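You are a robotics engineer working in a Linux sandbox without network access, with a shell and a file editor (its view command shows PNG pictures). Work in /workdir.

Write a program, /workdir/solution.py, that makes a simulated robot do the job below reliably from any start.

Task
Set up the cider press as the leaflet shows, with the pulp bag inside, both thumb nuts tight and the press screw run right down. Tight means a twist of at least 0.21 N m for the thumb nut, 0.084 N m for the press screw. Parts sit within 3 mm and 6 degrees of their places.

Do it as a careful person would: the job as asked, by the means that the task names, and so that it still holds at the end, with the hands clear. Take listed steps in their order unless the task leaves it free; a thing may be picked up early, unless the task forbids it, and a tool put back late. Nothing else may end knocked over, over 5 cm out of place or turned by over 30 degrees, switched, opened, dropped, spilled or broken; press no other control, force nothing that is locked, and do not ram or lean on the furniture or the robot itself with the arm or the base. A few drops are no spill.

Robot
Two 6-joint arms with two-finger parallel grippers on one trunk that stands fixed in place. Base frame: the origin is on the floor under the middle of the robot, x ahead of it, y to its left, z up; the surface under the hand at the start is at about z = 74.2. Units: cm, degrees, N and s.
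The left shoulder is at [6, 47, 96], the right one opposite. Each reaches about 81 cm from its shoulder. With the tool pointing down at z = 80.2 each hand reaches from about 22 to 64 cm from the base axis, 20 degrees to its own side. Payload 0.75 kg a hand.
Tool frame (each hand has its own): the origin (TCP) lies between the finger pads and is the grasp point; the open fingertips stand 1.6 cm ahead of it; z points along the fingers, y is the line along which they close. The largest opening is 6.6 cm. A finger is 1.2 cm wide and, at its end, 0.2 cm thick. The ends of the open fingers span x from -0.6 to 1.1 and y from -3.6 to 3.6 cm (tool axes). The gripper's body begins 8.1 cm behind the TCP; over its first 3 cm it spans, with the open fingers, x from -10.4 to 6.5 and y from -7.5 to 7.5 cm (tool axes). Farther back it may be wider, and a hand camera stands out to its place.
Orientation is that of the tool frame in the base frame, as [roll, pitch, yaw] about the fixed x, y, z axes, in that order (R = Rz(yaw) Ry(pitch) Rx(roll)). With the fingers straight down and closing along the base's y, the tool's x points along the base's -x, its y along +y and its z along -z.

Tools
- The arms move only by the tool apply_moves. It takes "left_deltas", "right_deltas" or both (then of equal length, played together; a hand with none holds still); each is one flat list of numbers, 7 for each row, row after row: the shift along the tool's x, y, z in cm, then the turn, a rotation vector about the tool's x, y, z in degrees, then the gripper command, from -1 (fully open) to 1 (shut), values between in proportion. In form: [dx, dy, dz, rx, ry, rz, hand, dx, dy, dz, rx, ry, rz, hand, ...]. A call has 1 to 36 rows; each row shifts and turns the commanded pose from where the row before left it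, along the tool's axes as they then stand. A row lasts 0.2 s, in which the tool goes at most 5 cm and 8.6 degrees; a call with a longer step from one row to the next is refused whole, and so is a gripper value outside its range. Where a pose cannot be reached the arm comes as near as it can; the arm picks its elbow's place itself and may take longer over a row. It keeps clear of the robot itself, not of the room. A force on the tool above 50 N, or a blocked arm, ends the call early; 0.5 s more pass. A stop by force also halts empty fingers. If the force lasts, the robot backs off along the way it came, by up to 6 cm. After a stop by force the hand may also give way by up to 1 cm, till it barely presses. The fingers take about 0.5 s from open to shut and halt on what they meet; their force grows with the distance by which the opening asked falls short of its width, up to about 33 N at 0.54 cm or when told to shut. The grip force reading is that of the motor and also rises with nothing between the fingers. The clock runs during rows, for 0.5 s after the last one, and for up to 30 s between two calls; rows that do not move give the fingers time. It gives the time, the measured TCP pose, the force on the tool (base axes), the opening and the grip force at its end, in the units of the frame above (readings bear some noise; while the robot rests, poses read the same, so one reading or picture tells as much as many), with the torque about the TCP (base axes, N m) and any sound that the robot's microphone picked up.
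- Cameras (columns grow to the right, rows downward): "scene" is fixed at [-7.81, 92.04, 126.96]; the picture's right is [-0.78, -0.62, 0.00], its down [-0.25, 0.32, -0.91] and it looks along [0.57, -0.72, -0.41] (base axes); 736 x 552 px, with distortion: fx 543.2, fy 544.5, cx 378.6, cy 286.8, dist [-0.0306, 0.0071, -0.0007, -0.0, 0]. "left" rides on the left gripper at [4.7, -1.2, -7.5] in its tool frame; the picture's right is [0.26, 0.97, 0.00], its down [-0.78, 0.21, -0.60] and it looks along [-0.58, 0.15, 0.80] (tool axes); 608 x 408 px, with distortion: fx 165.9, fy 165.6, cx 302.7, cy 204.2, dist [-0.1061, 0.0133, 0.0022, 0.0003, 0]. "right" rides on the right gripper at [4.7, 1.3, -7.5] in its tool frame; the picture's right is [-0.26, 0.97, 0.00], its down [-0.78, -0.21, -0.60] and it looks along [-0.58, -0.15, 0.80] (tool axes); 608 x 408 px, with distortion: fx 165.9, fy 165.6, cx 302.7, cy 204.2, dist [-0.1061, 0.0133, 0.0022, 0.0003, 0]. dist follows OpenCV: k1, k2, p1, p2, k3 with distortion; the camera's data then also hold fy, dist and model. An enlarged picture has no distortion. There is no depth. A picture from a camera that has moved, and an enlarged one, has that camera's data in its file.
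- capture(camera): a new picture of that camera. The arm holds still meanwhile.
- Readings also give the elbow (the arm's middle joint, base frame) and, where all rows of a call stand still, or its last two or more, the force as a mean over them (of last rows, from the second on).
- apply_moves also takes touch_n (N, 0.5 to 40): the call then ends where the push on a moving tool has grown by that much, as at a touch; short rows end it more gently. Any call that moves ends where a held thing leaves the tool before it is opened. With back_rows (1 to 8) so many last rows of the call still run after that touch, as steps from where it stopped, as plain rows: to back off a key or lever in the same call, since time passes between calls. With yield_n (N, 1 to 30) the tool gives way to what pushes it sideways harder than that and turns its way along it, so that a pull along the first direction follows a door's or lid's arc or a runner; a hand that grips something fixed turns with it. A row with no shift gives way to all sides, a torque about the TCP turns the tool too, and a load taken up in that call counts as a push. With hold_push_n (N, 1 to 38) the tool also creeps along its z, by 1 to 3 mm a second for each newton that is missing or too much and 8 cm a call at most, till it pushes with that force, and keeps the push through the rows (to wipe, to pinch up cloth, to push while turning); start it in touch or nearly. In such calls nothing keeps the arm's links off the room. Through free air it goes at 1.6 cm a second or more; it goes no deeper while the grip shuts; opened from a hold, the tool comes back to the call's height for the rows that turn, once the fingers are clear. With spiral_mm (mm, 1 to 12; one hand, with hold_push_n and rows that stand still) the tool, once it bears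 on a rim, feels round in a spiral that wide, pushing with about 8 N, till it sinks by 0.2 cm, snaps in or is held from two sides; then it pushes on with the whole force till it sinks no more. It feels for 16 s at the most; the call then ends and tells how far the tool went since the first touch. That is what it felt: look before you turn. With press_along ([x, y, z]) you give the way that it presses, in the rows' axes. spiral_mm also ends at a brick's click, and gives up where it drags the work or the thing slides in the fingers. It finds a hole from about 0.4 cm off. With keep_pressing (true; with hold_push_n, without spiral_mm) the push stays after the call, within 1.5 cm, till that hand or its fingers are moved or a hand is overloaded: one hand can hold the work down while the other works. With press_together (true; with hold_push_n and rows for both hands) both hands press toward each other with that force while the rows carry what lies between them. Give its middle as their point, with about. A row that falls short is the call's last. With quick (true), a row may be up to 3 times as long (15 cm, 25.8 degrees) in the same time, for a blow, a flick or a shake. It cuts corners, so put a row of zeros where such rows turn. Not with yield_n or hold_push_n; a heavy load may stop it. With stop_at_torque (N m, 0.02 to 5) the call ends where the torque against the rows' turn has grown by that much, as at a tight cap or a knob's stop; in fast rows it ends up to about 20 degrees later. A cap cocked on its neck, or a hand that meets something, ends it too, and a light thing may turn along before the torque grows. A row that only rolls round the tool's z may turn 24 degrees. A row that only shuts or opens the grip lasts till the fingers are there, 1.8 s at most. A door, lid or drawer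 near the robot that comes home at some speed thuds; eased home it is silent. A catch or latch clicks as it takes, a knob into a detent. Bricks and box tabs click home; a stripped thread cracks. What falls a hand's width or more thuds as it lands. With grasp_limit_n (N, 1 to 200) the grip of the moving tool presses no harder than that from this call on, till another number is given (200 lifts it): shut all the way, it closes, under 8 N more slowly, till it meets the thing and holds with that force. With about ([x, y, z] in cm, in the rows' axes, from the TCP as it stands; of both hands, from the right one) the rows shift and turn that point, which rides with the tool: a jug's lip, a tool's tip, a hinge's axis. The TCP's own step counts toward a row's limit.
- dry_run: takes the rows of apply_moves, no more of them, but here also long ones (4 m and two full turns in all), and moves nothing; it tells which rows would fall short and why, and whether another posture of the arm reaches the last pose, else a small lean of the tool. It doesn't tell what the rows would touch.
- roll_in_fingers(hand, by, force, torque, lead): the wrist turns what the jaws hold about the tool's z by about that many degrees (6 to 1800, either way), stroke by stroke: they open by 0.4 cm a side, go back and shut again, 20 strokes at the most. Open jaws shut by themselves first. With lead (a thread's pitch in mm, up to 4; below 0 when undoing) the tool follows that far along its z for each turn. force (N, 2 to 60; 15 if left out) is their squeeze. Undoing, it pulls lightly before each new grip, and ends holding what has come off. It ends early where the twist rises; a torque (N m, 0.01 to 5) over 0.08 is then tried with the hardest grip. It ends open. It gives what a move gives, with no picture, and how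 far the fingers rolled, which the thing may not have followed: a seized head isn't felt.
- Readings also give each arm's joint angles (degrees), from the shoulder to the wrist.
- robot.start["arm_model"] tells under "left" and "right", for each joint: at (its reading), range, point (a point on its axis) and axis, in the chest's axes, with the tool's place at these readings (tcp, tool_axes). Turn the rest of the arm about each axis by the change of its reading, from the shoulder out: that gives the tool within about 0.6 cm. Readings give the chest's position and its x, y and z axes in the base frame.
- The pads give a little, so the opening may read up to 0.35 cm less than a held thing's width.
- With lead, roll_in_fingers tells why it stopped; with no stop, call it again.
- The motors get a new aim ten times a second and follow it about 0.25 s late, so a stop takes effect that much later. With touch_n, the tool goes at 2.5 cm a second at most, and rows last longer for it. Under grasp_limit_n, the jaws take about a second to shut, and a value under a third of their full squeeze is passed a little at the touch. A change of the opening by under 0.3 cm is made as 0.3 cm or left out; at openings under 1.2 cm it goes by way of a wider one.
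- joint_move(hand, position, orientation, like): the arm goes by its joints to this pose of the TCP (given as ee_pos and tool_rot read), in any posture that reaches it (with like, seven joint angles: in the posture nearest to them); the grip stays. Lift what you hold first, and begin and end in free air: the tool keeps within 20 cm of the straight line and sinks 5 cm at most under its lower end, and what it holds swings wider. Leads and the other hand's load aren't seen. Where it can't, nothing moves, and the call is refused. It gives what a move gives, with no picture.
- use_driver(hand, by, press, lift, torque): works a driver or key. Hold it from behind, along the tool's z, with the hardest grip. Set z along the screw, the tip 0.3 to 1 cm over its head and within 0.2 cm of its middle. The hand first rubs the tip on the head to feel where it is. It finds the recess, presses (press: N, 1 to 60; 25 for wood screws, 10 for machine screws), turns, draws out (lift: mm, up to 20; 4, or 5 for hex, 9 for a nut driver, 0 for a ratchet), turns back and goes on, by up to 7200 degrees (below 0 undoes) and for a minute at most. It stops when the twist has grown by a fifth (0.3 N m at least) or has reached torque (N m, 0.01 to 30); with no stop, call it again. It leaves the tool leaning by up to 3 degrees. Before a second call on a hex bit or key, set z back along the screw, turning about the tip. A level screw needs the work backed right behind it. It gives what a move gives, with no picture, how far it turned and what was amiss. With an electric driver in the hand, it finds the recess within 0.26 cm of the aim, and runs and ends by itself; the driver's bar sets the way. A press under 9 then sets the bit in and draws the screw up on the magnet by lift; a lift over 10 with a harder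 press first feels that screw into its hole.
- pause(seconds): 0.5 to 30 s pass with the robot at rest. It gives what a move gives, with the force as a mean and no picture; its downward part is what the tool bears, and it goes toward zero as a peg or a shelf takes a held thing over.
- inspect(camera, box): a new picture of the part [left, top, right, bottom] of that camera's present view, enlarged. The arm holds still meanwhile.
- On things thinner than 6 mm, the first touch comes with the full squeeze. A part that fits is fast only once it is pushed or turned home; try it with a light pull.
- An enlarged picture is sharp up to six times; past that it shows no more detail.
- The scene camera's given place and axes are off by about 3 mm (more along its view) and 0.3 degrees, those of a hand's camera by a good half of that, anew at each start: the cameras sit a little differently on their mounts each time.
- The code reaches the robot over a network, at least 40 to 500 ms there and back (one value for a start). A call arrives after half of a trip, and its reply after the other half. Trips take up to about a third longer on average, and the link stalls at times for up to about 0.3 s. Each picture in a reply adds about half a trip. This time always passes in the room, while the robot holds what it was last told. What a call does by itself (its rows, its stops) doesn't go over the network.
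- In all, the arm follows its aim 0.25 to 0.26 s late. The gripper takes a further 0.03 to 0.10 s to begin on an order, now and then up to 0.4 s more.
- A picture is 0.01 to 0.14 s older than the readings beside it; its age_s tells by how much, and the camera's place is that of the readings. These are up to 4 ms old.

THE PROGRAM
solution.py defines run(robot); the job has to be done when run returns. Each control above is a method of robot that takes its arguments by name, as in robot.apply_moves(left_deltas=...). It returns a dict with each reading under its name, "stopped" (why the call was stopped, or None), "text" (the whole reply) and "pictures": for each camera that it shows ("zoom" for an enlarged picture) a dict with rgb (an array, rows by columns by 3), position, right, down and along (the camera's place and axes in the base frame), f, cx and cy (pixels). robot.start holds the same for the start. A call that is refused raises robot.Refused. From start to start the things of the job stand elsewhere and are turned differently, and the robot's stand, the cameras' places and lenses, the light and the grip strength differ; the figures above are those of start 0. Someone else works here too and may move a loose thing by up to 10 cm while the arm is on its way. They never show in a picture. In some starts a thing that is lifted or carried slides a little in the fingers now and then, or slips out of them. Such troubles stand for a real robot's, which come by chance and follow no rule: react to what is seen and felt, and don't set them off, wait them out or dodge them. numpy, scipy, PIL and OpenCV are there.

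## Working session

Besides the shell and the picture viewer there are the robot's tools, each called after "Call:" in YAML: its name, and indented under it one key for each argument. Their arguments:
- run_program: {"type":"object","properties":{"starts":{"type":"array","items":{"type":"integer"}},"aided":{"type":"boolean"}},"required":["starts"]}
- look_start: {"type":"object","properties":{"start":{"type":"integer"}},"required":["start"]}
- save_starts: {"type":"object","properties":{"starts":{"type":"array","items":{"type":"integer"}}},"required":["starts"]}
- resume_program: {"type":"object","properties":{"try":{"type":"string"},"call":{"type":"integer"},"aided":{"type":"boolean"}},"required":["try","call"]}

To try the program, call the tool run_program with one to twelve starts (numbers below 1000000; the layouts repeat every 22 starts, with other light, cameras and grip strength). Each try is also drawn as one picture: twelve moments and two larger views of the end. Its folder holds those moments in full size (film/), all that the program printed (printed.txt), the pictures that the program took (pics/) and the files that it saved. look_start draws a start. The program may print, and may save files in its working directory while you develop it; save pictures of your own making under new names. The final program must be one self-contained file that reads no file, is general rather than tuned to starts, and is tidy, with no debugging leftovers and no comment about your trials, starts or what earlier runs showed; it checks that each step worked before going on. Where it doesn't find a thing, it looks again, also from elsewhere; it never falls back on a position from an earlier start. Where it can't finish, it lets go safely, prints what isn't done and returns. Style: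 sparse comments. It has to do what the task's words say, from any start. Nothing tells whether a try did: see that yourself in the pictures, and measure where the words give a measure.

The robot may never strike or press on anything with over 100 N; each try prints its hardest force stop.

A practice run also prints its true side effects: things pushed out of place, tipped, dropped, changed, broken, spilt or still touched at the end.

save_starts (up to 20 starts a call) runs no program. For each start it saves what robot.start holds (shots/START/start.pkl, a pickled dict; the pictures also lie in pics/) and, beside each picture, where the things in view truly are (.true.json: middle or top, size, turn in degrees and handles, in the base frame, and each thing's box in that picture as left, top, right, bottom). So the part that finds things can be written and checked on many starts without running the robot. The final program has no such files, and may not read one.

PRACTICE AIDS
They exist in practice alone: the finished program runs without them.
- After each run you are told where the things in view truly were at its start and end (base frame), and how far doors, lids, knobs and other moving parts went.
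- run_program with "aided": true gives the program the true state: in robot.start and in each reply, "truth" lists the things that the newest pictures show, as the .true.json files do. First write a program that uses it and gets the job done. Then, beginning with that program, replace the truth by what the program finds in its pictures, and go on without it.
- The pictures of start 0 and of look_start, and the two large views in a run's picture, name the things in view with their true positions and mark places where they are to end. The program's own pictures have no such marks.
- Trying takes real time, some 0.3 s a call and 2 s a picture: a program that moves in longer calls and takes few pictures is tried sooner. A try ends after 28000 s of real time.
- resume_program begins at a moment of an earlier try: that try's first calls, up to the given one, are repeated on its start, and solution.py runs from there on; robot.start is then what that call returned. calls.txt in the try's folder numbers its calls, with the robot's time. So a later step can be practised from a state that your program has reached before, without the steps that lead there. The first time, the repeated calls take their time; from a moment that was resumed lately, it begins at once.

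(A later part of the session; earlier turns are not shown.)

```bash
cd /workdir; ls; ls src dev tmp runs | head -120; wc -l src/*.py dev/*.py
```

```text
dev
pics
runs
shots
solution.py
src
start0
tmp
dev:
__pycache__
basefit.py
build.py
dbg.py
harness.py
kin.py
m_a.py
m_step.py
m_survey.py
mont.py
off.py
sv.py
vis0.py

runs:
002_start0
003_start0
004_start0
005_start4
005_start5
006_start5
007_start1
008_start0
008_start1
008_start10
008_start11
008_start2
008_start3
008_start4
008_start6
008_start7
008_start8
008_start9
009_start0
009_start1
009_start11
009_start3
009_start6
009_start7
009_start8
009_start9

src:
a_geom.py
b_solid.py
c_view.py
d_parts.py
e_belief.py
f_arm.py
g_find.py
h_bench.py

tmp:
005_start4.pkl
005_start4b.pkl
005_start5.pkl
005_start5b.pkl
a.png
baseD.pkl
c1.py
e1.py
f1.py
f2.py
f3.py
f4.py
f5.py
f6.py
g1.py
g2.py
m1.py
m2.py
m3.py
mem.txt
mv.py
o1.py
o2.py
sc0.png
sc1.png
sc2.png
truths.py
   98 src/a_geom.py
  113 src/b_solid.py
  157 src/c_view.py
  101 src/d_parts.py
  164 src/e_belief.py
  225 src/f_arm.py
  114 src/g_find.py
  204 src/h_bench.py
   67 dev/basefit.py
    5 dev/build.py
   20 dev/dbg.py
   70 dev/harness.py
   64 dev/kin.py
   12 dev/m_a.py
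   23 dev/m_step.py
   44 dev/m_survey.py
   14 dev/mont.py
    3 dev/off.py
    8 dev/sv.py
   33 dev/vis0.py
 1539 total
```

```bash
cd /workdir; cat src/a_geom.py src/b_solid.py src/c_view.py
```

```text
import cv2
import numpy as np
from scipy.linalg import block_diag
from scipy.spatial import ConvexHull
from scipy.spatial.transform import Rotation

UP = np.array([0.0, 0.0, 1.0])
RAD = np.pi / 180


class Trouble(Exception):
    pass


# ---------------------------------------------------------------- geometry (cm, degrees)

def norm(v):
    return float(np.linalg.norm(v))


def unit(v):
    v = np.asarray(v, float)
    return v / max(norm(v), 1e-12)


def flat(v):
    return np.array([v[0], v[1], 0.0])


def turn(v):
    return cv2.Rodrigues(np.asarray(v, float) * RAD)[0]


def turn_of(R):
    return Rotation.from_matrix(R).as_rotvec() / RAD


def rz(a):
    return turn([0, 0, a])


def heading(v):
    return float(np.arctan2(v[1], v[0]) / RAD)


def bearing(a):
    return np.array([np.cos(a * RAD), np.sin(a * RAD), 0.0])


def wrap(a, period=360):
    return (a + period / 2) % period - period / 2


def angle(a, b):
    return float(np.arccos(np.clip(unit(a) @ unit(b), -1, 1)) / RAD)


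def frame(R=None, p=(0, 0, 0)):
    T = np.eye(4)
    if R is not None:
        T[:3, :3] = R
    T[:3, 3] = p
    return T


def shift(x=0.0, y=0.0, z=0.0):
    return frame(None, (x, y, z))


def moved(T, d):
    return frame(T[:3, :3], T[:3, 3] + d)


def inv(T):
    return frame(T[:3, :3].T, -T[:3, :3].T @ T[:3, 3])


def at(T, P):
    return np.asarray(P, float) @ T[:3, :3].T + T[:3, 3]


def nudge(T, d):
    return frame(turn(d[3:]) @ T[:3, :3], T[:3, 3] + d[:3])


def gap(A, B):
    return np.r_[B[:3, 3] - A[:3, 3], turn_of(B[:3, :3] @ A[:3, :3].T)]


def axes(z, x):
    z = unit(z)
    x = unit(np.asarray(x, float) - z * (z @ x))
    return np.c_[x, np.cross(z, x), z]


def upright(R):
    u, _, vt = np.linalg.svd(R)
    return u @ vt


# ---------------------------------------------------------------- solids

NOTHING, DARK, HOLE, SHINY, STEEL, WOOD, RED, BRASS, CLOTH, RACK, UNKNOWN = range(11)
# Brightness rank of each material; the sign of an edge is trusted where ranks differ by 2 or more.
RANK = np.array([3, 1, -1, 3, np.nan, 2, 2, np.nan, 2.5, 1, np.nan])


class Solid:
    """A convex solid with convex holes, given in its own frame T within a part."""

    def __init__(self, material, T=None, holes=(), traced=True, creases=False):
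        self.material, self.holes, self.traced, self.creases = material, holes, traced, creases
        self.T = np.eye(4) if T is None else T
        self.back = inv(self.T)

    def cast(self, eye, D):
        t0, t1 = self.span(at(self.back, eye), D @ self.T[:3, :3])
        t0 = np.maximum(t0, 0)
        material = np.full(len(D), self.material)
        hit = np.flatnonzero(t0 < t1)
        for hole in self.holes if len(hit) else ():
            s0, s1 = hole.span(at(hole.back, eye), D[hit] @ hole.T[:3, :3])
            inside = (s0 <= t0[hit]) & (s1 > t0[hit])
            t0[hit[inside]] = s1[inside]
            material[hit[inside]] = hole.material
        return np.where(t0 < t1, t0, np.inf), material


def plane_span(N, b, eye, D):
    rate = D @ N.T
    rate[np.abs(rate) < 1e-9] = 1e-9
    t = (b - N @ eye) / rate
    return np.where(rate < 0, t, -np.inf).max(1), np.where(rate > 0, t, np.inf).min(1)


class Hull(Solid):
    def __init__(self, points, material, **kw):
        super().__init__(material, **kw)
        self.points = np.asarray(points, float)
        planes = np.unique(ConvexHull(self.points).equations.round(6), axis=0)
        self.N, self.b = planes[:, :3], -planes[:, 3]
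        self.lines = []

    def span(self, eye, D):
        return plane_span(self.N, self.b, eye, D)

    def distance(self, P):
        return (at(self.back, P) @ self.N.T - self.b).max(1)

    def outline(self, eye):
        return self.lines


class Prism(Hull):
    def __init__(self, corners, z0, z1, material, **kw):
        low, high = (np.c_[corners, np.full(len(corners), z)] for z in (z0, z1))
        super().__init__(np.r_[low, high], material, **kw)
        self.lines = [np.array(pair) for A, B in ((high, np.roll(high, 1, 0)), (low, np.roll(low, 1, 0)), (low, high))
                      for pair in zip(A, B)]


def block(x, y, z0, z1, material, **kw):
    x0, x1 = x if isinstance(x, tuple) else (-x, x)
    y0, y1 = y if isinstance(y, tuple) else (-y, y)
    return Prism([(x0, y0), (x1, y0), (x1, y1), (x0, y1)], z0, z1, material, **kw)


def circle(r, n, z=0.0):
    a = np.arange(n) * 2 * np.pi / n
    return np.c_[r * np.cos(a), r * np.sin(a), np.full(n, z)]


class Rod(Solid):
    def __init__(self, r, z0, z1, material, **kw):
        super().__init__(material, **kw)
        self.r, self.z0, self.z1 = r, z0, z1
        self.points = np.r_[circle(r, 12, z0), circle(r, 12, z1)]

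    def span(self, eye, D):
        t0, t1 = plane_span(np.array([UP, -UP]), np.array([self.z1, -self.z0]), eye, D)
        a, b = (D[:, :2] ** 2).sum(1) + 1e-12, D[:, :2] @ eye[:2]
        root = b * b - a * (eye[:2] @ eye[:2] - self.r ** 2)
        half = np.sqrt(np.maximum(root, 0))
        return np.maximum(t0, (-b - half) / a), np.where(root > 0, np.minimum(t1, (-b + half) / a), -np.inf)

    def distance(self, P):
        x, y, z = at(self.back, P).T
        return np.maximum(np.hypot(x, y) - self.r, np.maximum(z - self.z1, self.z0 - z))

    def outline(self, eye):
        lines = [np.r_[c, c[:1]] for c in (circle(self.r, 96, self.z1), circle(self.r, 96, self.z0))]
        d = norm(eye[:2])
        if self.z1 - self.z0 < 0.15:
            return lines[:1]
        if d > self.r:
            for side in (-1, 1):
                p = self.r * bearing(heading(eye) + side * np.arccos(self.r / d) / RAD)
                lines.append(np.array([p + self.z0 * UP, p + self.z1 * UP]))
        return lines


def first_hit(placed, eye, D):
    """Distance, material and owner of what each ray meets first among (solids, pose, scale)."""
    near, material, owner = np.full(len(D), np.inf), np.full(len(D), NOTHING), np.full(len(D), -1)
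    for k, (solids, T, scale) in enumerate(placed):
        e, d = at(inv(T), eye) / scale, D @ T[:3, :3] / scale
        for solid in solids:
            t, m = solid.cast(e, d)
            closer = t < near
            near[closer], material[closer], owner[closer] = t[closer], m[closer], k
    return near, material, owner


# ---------------------------------------------------------------- pictures

class View:
    """One picture; T is the camera's pose (right, down, along)."""

    def __init__(self, picture):
        self.rgb = picture["rgb"]
        self.f = np.array([picture["f"], picture.get("fy", picture["f"])], float)
        self.c = np.array([picture["cx"], picture["cy"]], float)
        self.dist = np.array(picture.get("dist", [0] * 5), float)
        self.T = frame(upright(np.c_[picture["right"], picture["down"], picture["along"]]), picture["position"])
        self.size = np.array(self.rgb.shape[1::-1])
        smooth = cv2.GaussianBlur(self.rgb.astype(np.float32), (0, 0), 0.7)
        self.gx, self.gy = cv2.Sobel(smooth, -1, 1, 0, scale=0.125), cv2.Sobel(smooth, -1, 0, 1, scale=0.125)
        self.maps = {}

    def project(self, P):
        Q = (np.asarray(P, float) - self.T[:3, 3]) @ self.T[:3, :3]
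        z = np.maximum(Q[..., 2], 0.05)
        x, y = Q[..., 0] / z, Q[..., 1] / z
        r2 = np.minimum(x * x + y * y, 30)
        k1, k2, p1, p2, _ = self.dist
        k = 1 + r2 * (k1 + r2 * k2)
        return np.stack([x * k + 2 * p1 * x * y + p2 * (r2 + 2 * x * x),
                         y * k + p1 * (r2 + 2 * y * y) + 2 * p2 * x * y], -1) * self.f + self.c

    def slopes(self, P):
        uv = self.project(P)
        return uv, np.stack([(self.project(P + 1e-4 * e) - uv) * 1e4 for e in np.eye(3)], -1)

    def rays(self, uv):
        K = np.array([[self.f[0], 0, self.c[0]], [0, self.f[1], self.c[1]], [0, 0, 1]])
        xy = cv2.undistortPointsIter(np.asarray(uv, float).reshape(-1, 1, 2), K, self.dist, None, None, (3, 30, 1e-6))
        D = np.c_[xy[:, 0], np.ones(len(xy))] @ self.T[:3, :3].T
        return D / np.linalg.norm(D, axis=1)[:, None]

    def on_level(self, uv, z):
        D = self.rays(uv)
        return self.T[:3, 3] + D * ((z - self.T[2, 3]) / np.minimum(D[:, 2], -1e-3))[:, None]

    def inside(self, uv, margin=3):
        return np.all((uv > margin) & (uv < self.size - 1 - margin), -1)

    @staticmethod
    def sample(image, uv):
        grid = np.asarray(uv, np.float32)
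        out = cv2.remap(image, grid.reshape(len(grid), -1, 2), None, cv2.INTER_LINEAR, borderMode=cv2.BORDER_CONSTANT)
        return out.reshape(grid.shape[:-1] + image.shape[2:])

    @staticmethod
    def response(gx, gy, nx, ny, sign):
        across, along = gx * nx + gy * ny, gy * nx - gx * ny
        mean = np.full(3, 1 / 3, np.float32)
        size = np.sqrt(across ** 2 @ mean) - 0.8 * np.sqrt(along ** 2 @ mean)
        return np.where(sign * (across @ mean) >= 0, np.maximum(size, 0), 0)

    def edge_map(self, direction, sign, slack, mask=1):
        """How well an edge with its normal in one of 16 directions is matched near each pixel."""
        if sign < 0:
            direction, sign = direction + 8, 1
        key = (direction % (16 if sign else 8), sign, slack)
        if key not in self.maps:
            n = bearing(22.5 * key[0]).astype(np.float32)
            r = self.response(self.gx, self.gy, n[0], n[1], sign)
            r = cv2.dilate(mask * r / (r + 5), cv2.getStructuringElement(cv2.MORPH_ELLIPSE, (2 * slack + 1,) * 2))
            self.maps[key] = cv2.GaussianBlur(r, (0, 0), 0.4 + 0.5 * slack)
        return self.maps[key]


class Trace:
    """Points on the visible edges of placed[index], as the view should show them."""

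    def __init__(self, view, placed, index, spacing=4.0):
        solids, T, scale = placed[index]
        eye = view.T[:3, 3]
        local_eye = at(inv(T), eye) / scale
        points, tangents, line_ids, creases = [], [], [], []
        for solid in [s for top in solids for s in (top, *top.holes) if s.traced]:
            for line in solid.outline(at(solid.back, local_eye)):
                line = at(solid.T, line)
                run = np.r_[0, np.cumsum(np.linalg.norm(np.diff(line, axis=0), axis=1))]
                depth = max(np.linalg.norm(line - local_eye, axis=1).mean(), 4)
                n = int(np.clip(run[-1] * view.f[0] / depth / spacing, 1, 40 if len(line) == 2 else 120))
                s = (np.arange(n) + 0.5) / n * run[-1]
                points.append(np.stack([np.interp(s, run, line[:, k]) for k in range(3)], 1))
                tangents.append(np.diff(line, axis=0)[np.searchsorted(run, s) - 1])
                line_ids.append(len(points) * 8 + (np.zeros(n, int) if len(line) == 2 else np.arange(n) * 4 // n))
                creases.append(np.full(n, solid.creases))
        p, t, line_id, crease = (np.concatenate(a) for a in (points, tangents, line_ids, creases))
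        P = at(T, p * scale)
        uv, J = view.slopes(P)
        t = t @ T[:3, :3].T
        along = np.einsum("nij,nj->ni", J, t / np.linalg.norm(t, axis=1)[:, None])
        length = np.linalg.norm(along, axis=1) + 1e-9
        normal = np.c_[along[:, 1], -along[:, 0]] / length[:, None]
        far = np.linalg.norm(P - eye, axis=1)
        keep = view.inside(uv) & ((P - eye) @ view.T[:3, 2] > 0.42 * far) & (length > 0.15 * view.f[0] / far)
        p, P, uv, normal, far, line_id, crease = (a[keep] for a in (p, P, uv, normal, far, line_id, crease))
        sign = np.zeros(len(p))
        keep = np.zeros(len(p), bool)
        sides = np.zeros((2, len(p)), int)
        if len(p):
            D = np.r_[(P - eye) / far[:, None], view.rays(np.r_[uv + 1.2 * normal, uv - 1.2 * normal])]
            near, material, _ = (a.reshape(3, -1) for a in first_hit(placed, eye, D))
            sides = material[1:]
            with np.errstate(invalid="ignore"):
                step = RANK[sides[0]] - RANK[sides[1]]
                sign = np.where(np.abs(step) >= 2, np.sign(step), 0)
                jump = np.abs(near[1] - near[2]) > 1.5
            keep = (near[0] > far - 0.12) & (sides != UNKNOWN).all(0)
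            keep &= (sides[0] != sides[1]) | crease | (jump & (sides[0] == WOOD))
        self.view = view
        self.p, self.uv, self.normal, self.far, self.sign, self.line = (
            a[keep] for a in (p, uv, normal, far, sign, line_id))
        self.sides = sides[:, keep]

    def __len__(self):
        return len(self.p)

    def best_shift(self, spread, slack):
        """The shift in pixels, likely under the covariance spread, that lays the points best on edges."""
        reach = int(min(3.5 * np.sqrt(spread.diagonal().max()), 200)) + 2
        score = np.zeros((2 * reach + 1,) * 2, np.float32)
        w, h = self.view.size
        picks = range(0, len(self), max(1, len(self) // 200))
        for i in picks:
            m = self.view.edge_map(int(round(heading(self.normal[i]) / 22.5)), int(self.sign[i]), slack)
            u, v = np.round(self.uv[i]).astype(int) - reach
            u0, v0, u1, v1 = max(u, 0), max(v, 0), min(u + 2 * reach + 1, w), min(v + 2 * reach + 1, h)
            score[v0 - v:v1 - v, u0 - u:u1 - u] += m[v0:v1, u0:u1]
        shifts = np.mgrid[-reach:reach + 1, -reach:reach + 1][::-1].reshape(2, -1).T
        unlikely = (shifts @ np.linalg.inv(spread + np.eye(2)) * shifts).sum(1)
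        return shifts[np.argmax(score.ravel() / len(picks) - 0.008 * unlikely)].astype(float)

    def search(self, reach):
        """The four strongest edges across each point: their offsets and strengths."""
        offsets = np.arange(-reach, reach + 0.25, 0.5)
        grid = self.uv[:, None] + offsets[:, None] * self.normal[:, None]
        side = np.c_[-self.normal[:, 1], self.normal[:, 0]][:, None]
        gx, gy = (sum(self.view.sample(g, grid + k * side) for k in (-1.3, 0, 1.3)) / 3
                  for g in (self.view.gx, self.view.gy))
        r = self.view.response(gx, gy, self.normal[:, 0, None, None], self.normal[:, 1, None, None], self.sign[:, None])
        a, b, c = r[:, :-2], r[:, 1:-1], r[:, 2:]
        peak = np.where((b >= a) & (b > c) & (b > 1.2), b, 0)
        place = offsets[1:-1] + 0.25 * (a - c) / np.minimum(a - 2 * b + c, -1e-6)
        order = np.argsort(-peak, 1)[:, :4]
        self.strength = np.take_along_axis(peak, order, 1)
        self.offset = np.where(self.strength > 0, np.take_along_axis(place, order, 1), 1e3)

    def misses(self, uv, sigma):
        """For points now seen at uv: the way to the likeliest edge, and how far to trust it."""
        d = self.offset - ((uv - self.uv) * self.normal).sum(1)[:, None]
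        merit = self.strength / (self.strength + 6) * np.exp(-0.5 * np.minimum((d / sigma) ** 2, 60))
        k = merit.argmax(1)[:, None]
        return np.take_along_axis(d, k, 1)[:, 0], np.take_along_axis(merit, k, 1)[:, 0]
```

```bash
cd /workdir; cat src/d_parts.py src/e_belief.py
```

```text
# ---------------------------------------------------------------- the kit, for a beam 26 cm long

POST, POST_TOP, STUD_TOP, RING_TOP, POCKET_FLOOR = 11.11, 16.0, 18.72, 4.76, 2.5
STAVE_LENGTH, HOOP_HEIGHT, BEAM_HEIGHT, NUT_HEIGHT, SCREW_LENGTH = 11.55, 1.86, 1.5, 1.35, 9.4
POCKETS = [frame(rz(108 + 36 * k), 5.327 * bearing(18 + 36 * k)) for k in range(10)]
SLOTS = [shift(5.4 * (k // 2 - 2), 3.84 * (-1) ** k, 1.0) for k in range(10)]


def base_solids():
    def wall(z0, z1, material, mouths=(), **kw):
        inner = Prism(circle(4.704, 10)[:, :2], z0 - 1, z1 + 1, DARK, traced=False)
        return Prism(circle(6.515, 10)[:, :2], z0, z1, material, holes=[inner, *mouths], **kw)

    throat = RING_TOP - 0.22
    funnel = [(a * (1.293 + e), b * (0.517 + e), throat + e) for a in (-1, 1) for b in (-1, 1) for e in (-0.01, 0.24)]
    top = wall(throat, RING_TOP, SHINY, [Hull(funnel, SHINY, T=T, traced=False) for T in POCKETS])
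    top.lines = top.lines[:10] + Prism(circle(4.704, 10)[:, :2], 0, RING_TOP, DARK).lines[:10]
    top.lines += [at(T, line) for T in POCKETS for line in block(1.293, 0.517, 0, throat, HOLE).lines[:4]]
    solids = [top, wall(2, throat, DARK, traced=False),
              Rod(9.293, 3.87, 3.97, DARK, holes=[Rod(9.04, 0, 9, DARK, traced=False)]),
              Rod(9.1, 1.9, 3.87, DARK, holes=[Rod(8.9, 2.3, 9, DARK, traced=False)], traced=False),
              Rod(8.0, 0, 2, DARK, traced=False), block(13.0, 2.257, 0, 1.66, DARK)]
    for side in (-1, 1):
        T = shift(side * POST)
        solids += [Rod(0.677, 2.4, POST_TOP, STEEL, T=T), Rod(0.389, POST_TOP, STUD_TOP, STEEL, T=T),
                   Rod(1.1, 1.66, 2.4, DARK, T=T, traced=False),
                   block(1.3, 1.2, 2.1, 3.8, UNKNOWN, T=shift(y=side * 10.2), traced=False)]
    return solids


def stave_solids():
    return [block(1.26, 0.48, 0, STAVE_LENGTH, WOOD, creases=True)]


def rack_solids():
    return [block(13.5, 5.5, 0, 1.0, RACK)] + [block(13.0, 1.1, 1.0, 2.9, RACK, T=shift(y=y)) for y in (-3.84, 3.84)]


def hoop_solids():
    flange = HOOP_HEIGHT - 0.23
    return [Rod(6.45, flange, HOOP_HEIGHT, STEEL, holes=[Rod(4.85, flange - 0.001, HOOP_HEIGHT + 0.001, STEEL)]),
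            Rod(6.45, 0, flange, STEEL, holes=[Rod(6.2, -1, 9, HOLE, traced=False)])]


def bag_solids():
    return [Rod(4.3, 0, 9.7, CLOTH), Rod(0.95, 9.9, 10.4, RED), Rod(1.0, 10.4, 11.87, CLOTH)]


def plate_solids():
    return [Rod(4.575, 0, 0.77, DARK, creases=True), Rod(2.14, 0.77, 2.7, DARK, creases=True)]


def beam_solids():
    holes = [Rod(0.455, -0.001, BEAM_HEIGHT + 0.001, HOLE, T=shift(x)) for x in (-POST, POST)]
    bore = [Rod(0.72, BEAM_HEIGHT, 1.64, HOLE), Rod(0.92, 1.64, 1.841, BRASS, traced=False)]
    return [block(13.0, 1.459, 0, BEAM_HEIGHT, RED, holes=holes, creases=True),
            Rod(1.33, BEAM_HEIGHT, 1.84, BRASS, holes=bore)]


def nut_solids():
    return [Rod(1.45, 0, NUT_HEIGHT, BRASS, holes=[Rod(0.43, -0.001, NUT_HEIGHT + 0.001, HOLE)], creases=True)]


def screw_solids():
    return [Rod(0.65, -SCREW_LENGTH, -1.05, STEEL), Rod(1.25, -1.05, 1.05, RED, creases=True),
            Rod(0.35, -4.35, 4.35, STEEL, T=frame(turn([0, 90, 0])))]


def holder_solids():
    return [block(3.6, 3.6, 0, 4.5, RACK)]


def finger_solids(opening):
    return [Hull((FINGER + [0, opening / 2, 0]) * [1, side, 1], UNKNOWN, traced=False) for side in (1, -1)]


def body_solids():
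    far = [(-10.4, -9.6), (-11.6, -12.5), (-7.7, -14.5), (-6.35, -11.4), (-2, -12), (-2, -15)]
    near = [(6.5, -8.5), (5.5, -6.9), (3, -8.5), (3, -11)]
    cameras = [Hull([(x, y, z) for x, z in corners for y in (-2.6, 2.6)], UNKNOWN) for corners in (far, near)]
    return [block(3, 7.5, -11, -7.95, UNKNOWN), block(3, 4, -22, -11, UNKNOWN)] + cameras


def cloud(solids, spacing=1.0):
    """Points spread through the solids, their corners among them."""
    points = []
    for solid in solids:
        P = at(solid.T, solid.points)
        i, j = np.triu_indices(len(P), 1)
        points += [P] + [P[i] + (P[j] - P[i]) * t for t in np.arange(1, 12) / 12]
    P = np.concatenate(points)
    return P[np.unique(np.round(P / spacing), axis=0, return_index=True)[1]]


FINGER = np.array([(-0.6, -0.1, 1.65), (1.0, -0.1, 1.65), (-0.6, 0.3, 1.65), (1.0, 0.3, 1.65), (3, 0, -4.6),
                   (3, 2.1, -4.6), (3, 0, -5.6), (3, 2.4, -5.6), (-3, 0.2, -5.5), (-3, 2.6, -5.5),
                   (2.1, 0.3, -8), (2.1, 2.8, -8), (-2, 0.3, -8), (-2, 2.8, -8)])
BODY = body_solids()
FINGER_CLOUD, BODY_CLOUD = cloud(finger_solids(0)[:1]), cloud(BODY, 1.5)


# ---------------------------------------------------------------- what is known

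def twists(R, p):
    """Twists about the origin for shifts along the columns of R and turns about them through p."""
    return np.block([[R, np.cross(p, R.T).T * RAD], [np.zeros((3, 3)), R]])


class Belief:
    """A Kalman filter over the arms' errors, the table's height, the kit's scale and the parts' poses."""

    def __init__(self, table):
        self.x, self.P = np.array([table, 1.0]), np.diag([0.8, 0.04]) ** 2
        self.parts, self.arms = [], []

    table = property(lambda self: self.x[0])
    scale = property(lambda self: self.x[1])

    def grow(self, sigma):
        slot = slice(len(self.x), len(self.x) + len(sigma))
        self.x, self.P = np.pad(self.x, (0, len(sigma))), np.pad(self.P, (0, len(sigma)))
        self.fade(slot, 0, sigma)
        return slot

    def fade(self, slot, keep, sigma):
        self.x[slot] *= keep
        self.P[slot] *= keep
        self.P[:, slot] *= keep
        self.P[slot, slot] += np.diag(np.square(sigma)) * (1 - keep ** 2)

    def placed(self, arm):
        others = [other for other in self.arms if other is not arm]
        return ([(part.solids, part.pose(), self.scale) for part in self.parts if part.known]
                + [(finger_solids(arm.opening) + BODY[:1], arm.pose(), 1)]
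                + [(finger_solids(other.opening) + BODY, other.pose(), 1) for other in others])

    def trace(self, arm, view, parts):
        view.T = arm.camera()
        placed, known = self.placed(arm), [part for part in self.parts if part.known]
        traces = {part: Trace(view, placed, known.index(part)) for part in parts}
        return {part: trace for part, trace in traces.items() if len(trace) >= 8}

    def slopes(self, arm, part, trace):
        """The trace's pixels, their slopes in a shift, a turn and the scale, and those seven's in the state."""
        T = part.pose()
        P = at(T, trace.p * self.scale)
        uv, J = trace.view.slopes(P)
        middle = P.mean(0)
        spin = np.cross((P - middle)[:, None], J) * RAD
        growth = J @ (P - T[:3, 3])[:, :, None] / self.scale
        G = twists(np.eye(3), -middle) @ (part.twist() - arm.camera_twist())
        return uv, np.concatenate([J, spin, growth], 2), np.r_[G, np.eye(1, len(self.x), 1)]

    def solve(self, prior, terms):
        G = np.concatenate([G for G, _, _ in terms])
        H = block_diag(*[H for _, H, _ in terms])
        b = np.concatenate([b for _, _, b in terms])
        gain = self.P @ G.T @ np.linalg.inv(np.eye(len(G)) + H @ G @ self.P @ G.T)
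        self.x = prior + gain @ (b + H @ G @ (self.x - prior))
        return self.P - gain @ H @ G @ self.P

    def align(self, arm, view, traces, prior):
        """Shifts each part bodily onto its edges; gives the pixels that its points may still be off."""
        terms, left = [], 1.0
        for part, trace in traces.items():
            _, J, G = self.slopes(arm, part, trace)
            C, mean = G @ self.P @ G.T, J.mean(0)
            rest = np.sqrt(np.einsum("nij,jk,nik->", J - mean, C, J - mean) / len(J) / 2)
            found = trace.best_shift(mean @ C @ mean.T, int(np.clip(0.7 * rest, 1, 6)))
            terms.append((G, mean.T @ mean, mean.T @ found))
            left = max(left, rest)
        self.solve(prior, terms)
        return min(left, 8)

    def term(self, arm, part, trace, sigma):
        uv, J, G = self.slopes(arm, part, trace)
        miss, merit = trace.misses(uv, sigma)
        A = np.einsum("ni,nij->nj", trace.normal, J)
        _, line, count = np.unique(trace.line, return_inverse=True, return_counts=True)
        noise = 0.3 ** 2 + (0.012 * trace.view.f[0] / trace.far) ** 2
        weight = merit / noise / (1 + count[line] / 4)
        H, b = A.T @ (A * weight[:, None]), A.T @ (miss * weight)
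        sight = unit(at(part.pose(), trace.p.mean(0)) - trace.view.T[:3, 3])
        floor = block_diag(0.015 ** 2 * np.eye(3) + 0.08 ** 2 * np.outer(sight, sight), 0.15 ** 2 * np.eye(3), 0.002 ** 2)
        limit = np.linalg.inv(np.eye(7) + H @ floor)
        return G, limit @ H, limit @ b

    def observe(self, arm, view, parts, needed=0.4):
        """Fits the parts to the picture; gives for each the share of its edges that were found."""
        prior, shares = self.x.copy(), dict.fromkeys(parts, 0.0)
        traces = self.trace(arm, view, parts)
        if not traces:
            return shares
        fine = 0.7 + 0.025 * view.f[0] / min(trace.far.mean() for trace in traces.values())
        rough = max(self.align(arm, view, traces, prior), 1.5 * fine)
        for sigmas in ([rough] * 2 + [np.sqrt(rough * fine)] * 3, [1.3 * fine] * 2 + [fine] * 2):
            traces = self.trace(arm, view, parts)
            for trace in traces.values():
                trace.search(int(2.5 * sigmas[0]) + 2)
            for sigma in sigmas if traces else ():
                view.T = arm.camera()
                P = self.solve(prior, [self.term(arm, part, trace, sigma) for part, trace in traces.items()])
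        view.T = arm.camera()
        for part, trace in traces.items():
            shares[part] = float(np.mean(trace.misses(view.project(at(part.pose(), trace.p * self.scale)), fine)[1] > 0.2))
        found = [part for part in traces if shares[part] >= needed]
        if found and len(found) == len(traces):
            self.P = (P + P.T) / 2
            return shares
        self.x = prior
        return {**shares, **self.observe(arm, view, found, needed)}


class Part:
    """A thing whose pose is held against its parent: a hand, another part or, for None, the table."""

    def __init__(self, belief, name, solids, level=0.0, period=0, rest=np.eye(4)):
        self.belief, self.name, self.solids = belief, name, solids
        self.level, self.period, self.rest = level, period, rest
        self.points = cloud(solids)
        self.slot = belief.grow(np.zeros(6))
        self.parent, self.start, self.known = None, np.eye(4), False
        belief.parts.append(self)

    def put(self, parent, T, sigma):
        self.parent, self.start, self.known = parent, T, True
        self.belief.fade(self.slot, 0, sigma)

    def doubt(self, sigma):
        self.belief.P[self.slot, self.slot] += np.diag(np.square(sigma))

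    def local(self):
        return nudge(self.start, self.belief.x[self.slot])

    def ground(self):
        return shift(z=self.belief.table) if self.parent is None else self.parent.pose()

    def pose(self):
        return self.ground() @ self.local()

    def twist(self):
        if self.parent is None:
            J = np.zeros((6, len(self.belief.x)))
            J[2, 0] = 1
        else:
            J = self.parent.twist()
        J[:, self.slot] = twists(self.ground()[:3, :3], self.pose()[:3, 3])
        return J

    def sized(self, T):
        return frame(T[:3, :3], T[:3, 3] * self.belief.scale)

    def point(self, x=0.0, y=0.0, z=0.0):
        return at(self.pose(), np.array([x, y, z]) * self.belief.scale)

    def body(self, T=None):
        return at(self.pose() if T is None else T, self.points * self.belief.scale)

    def distance(self, P, T=None):
        local = at(inv(self.pose() if T is None else T), P) / self.belief.scale
        box = np.maximum(local - self.points.max(0), self.points.min(0) - local).max(1)
        near = local[box < 5]
        return self.belief.scale * (min(solid.distance(near).min() for solid in self.solids) if len(near) else box.min())
```

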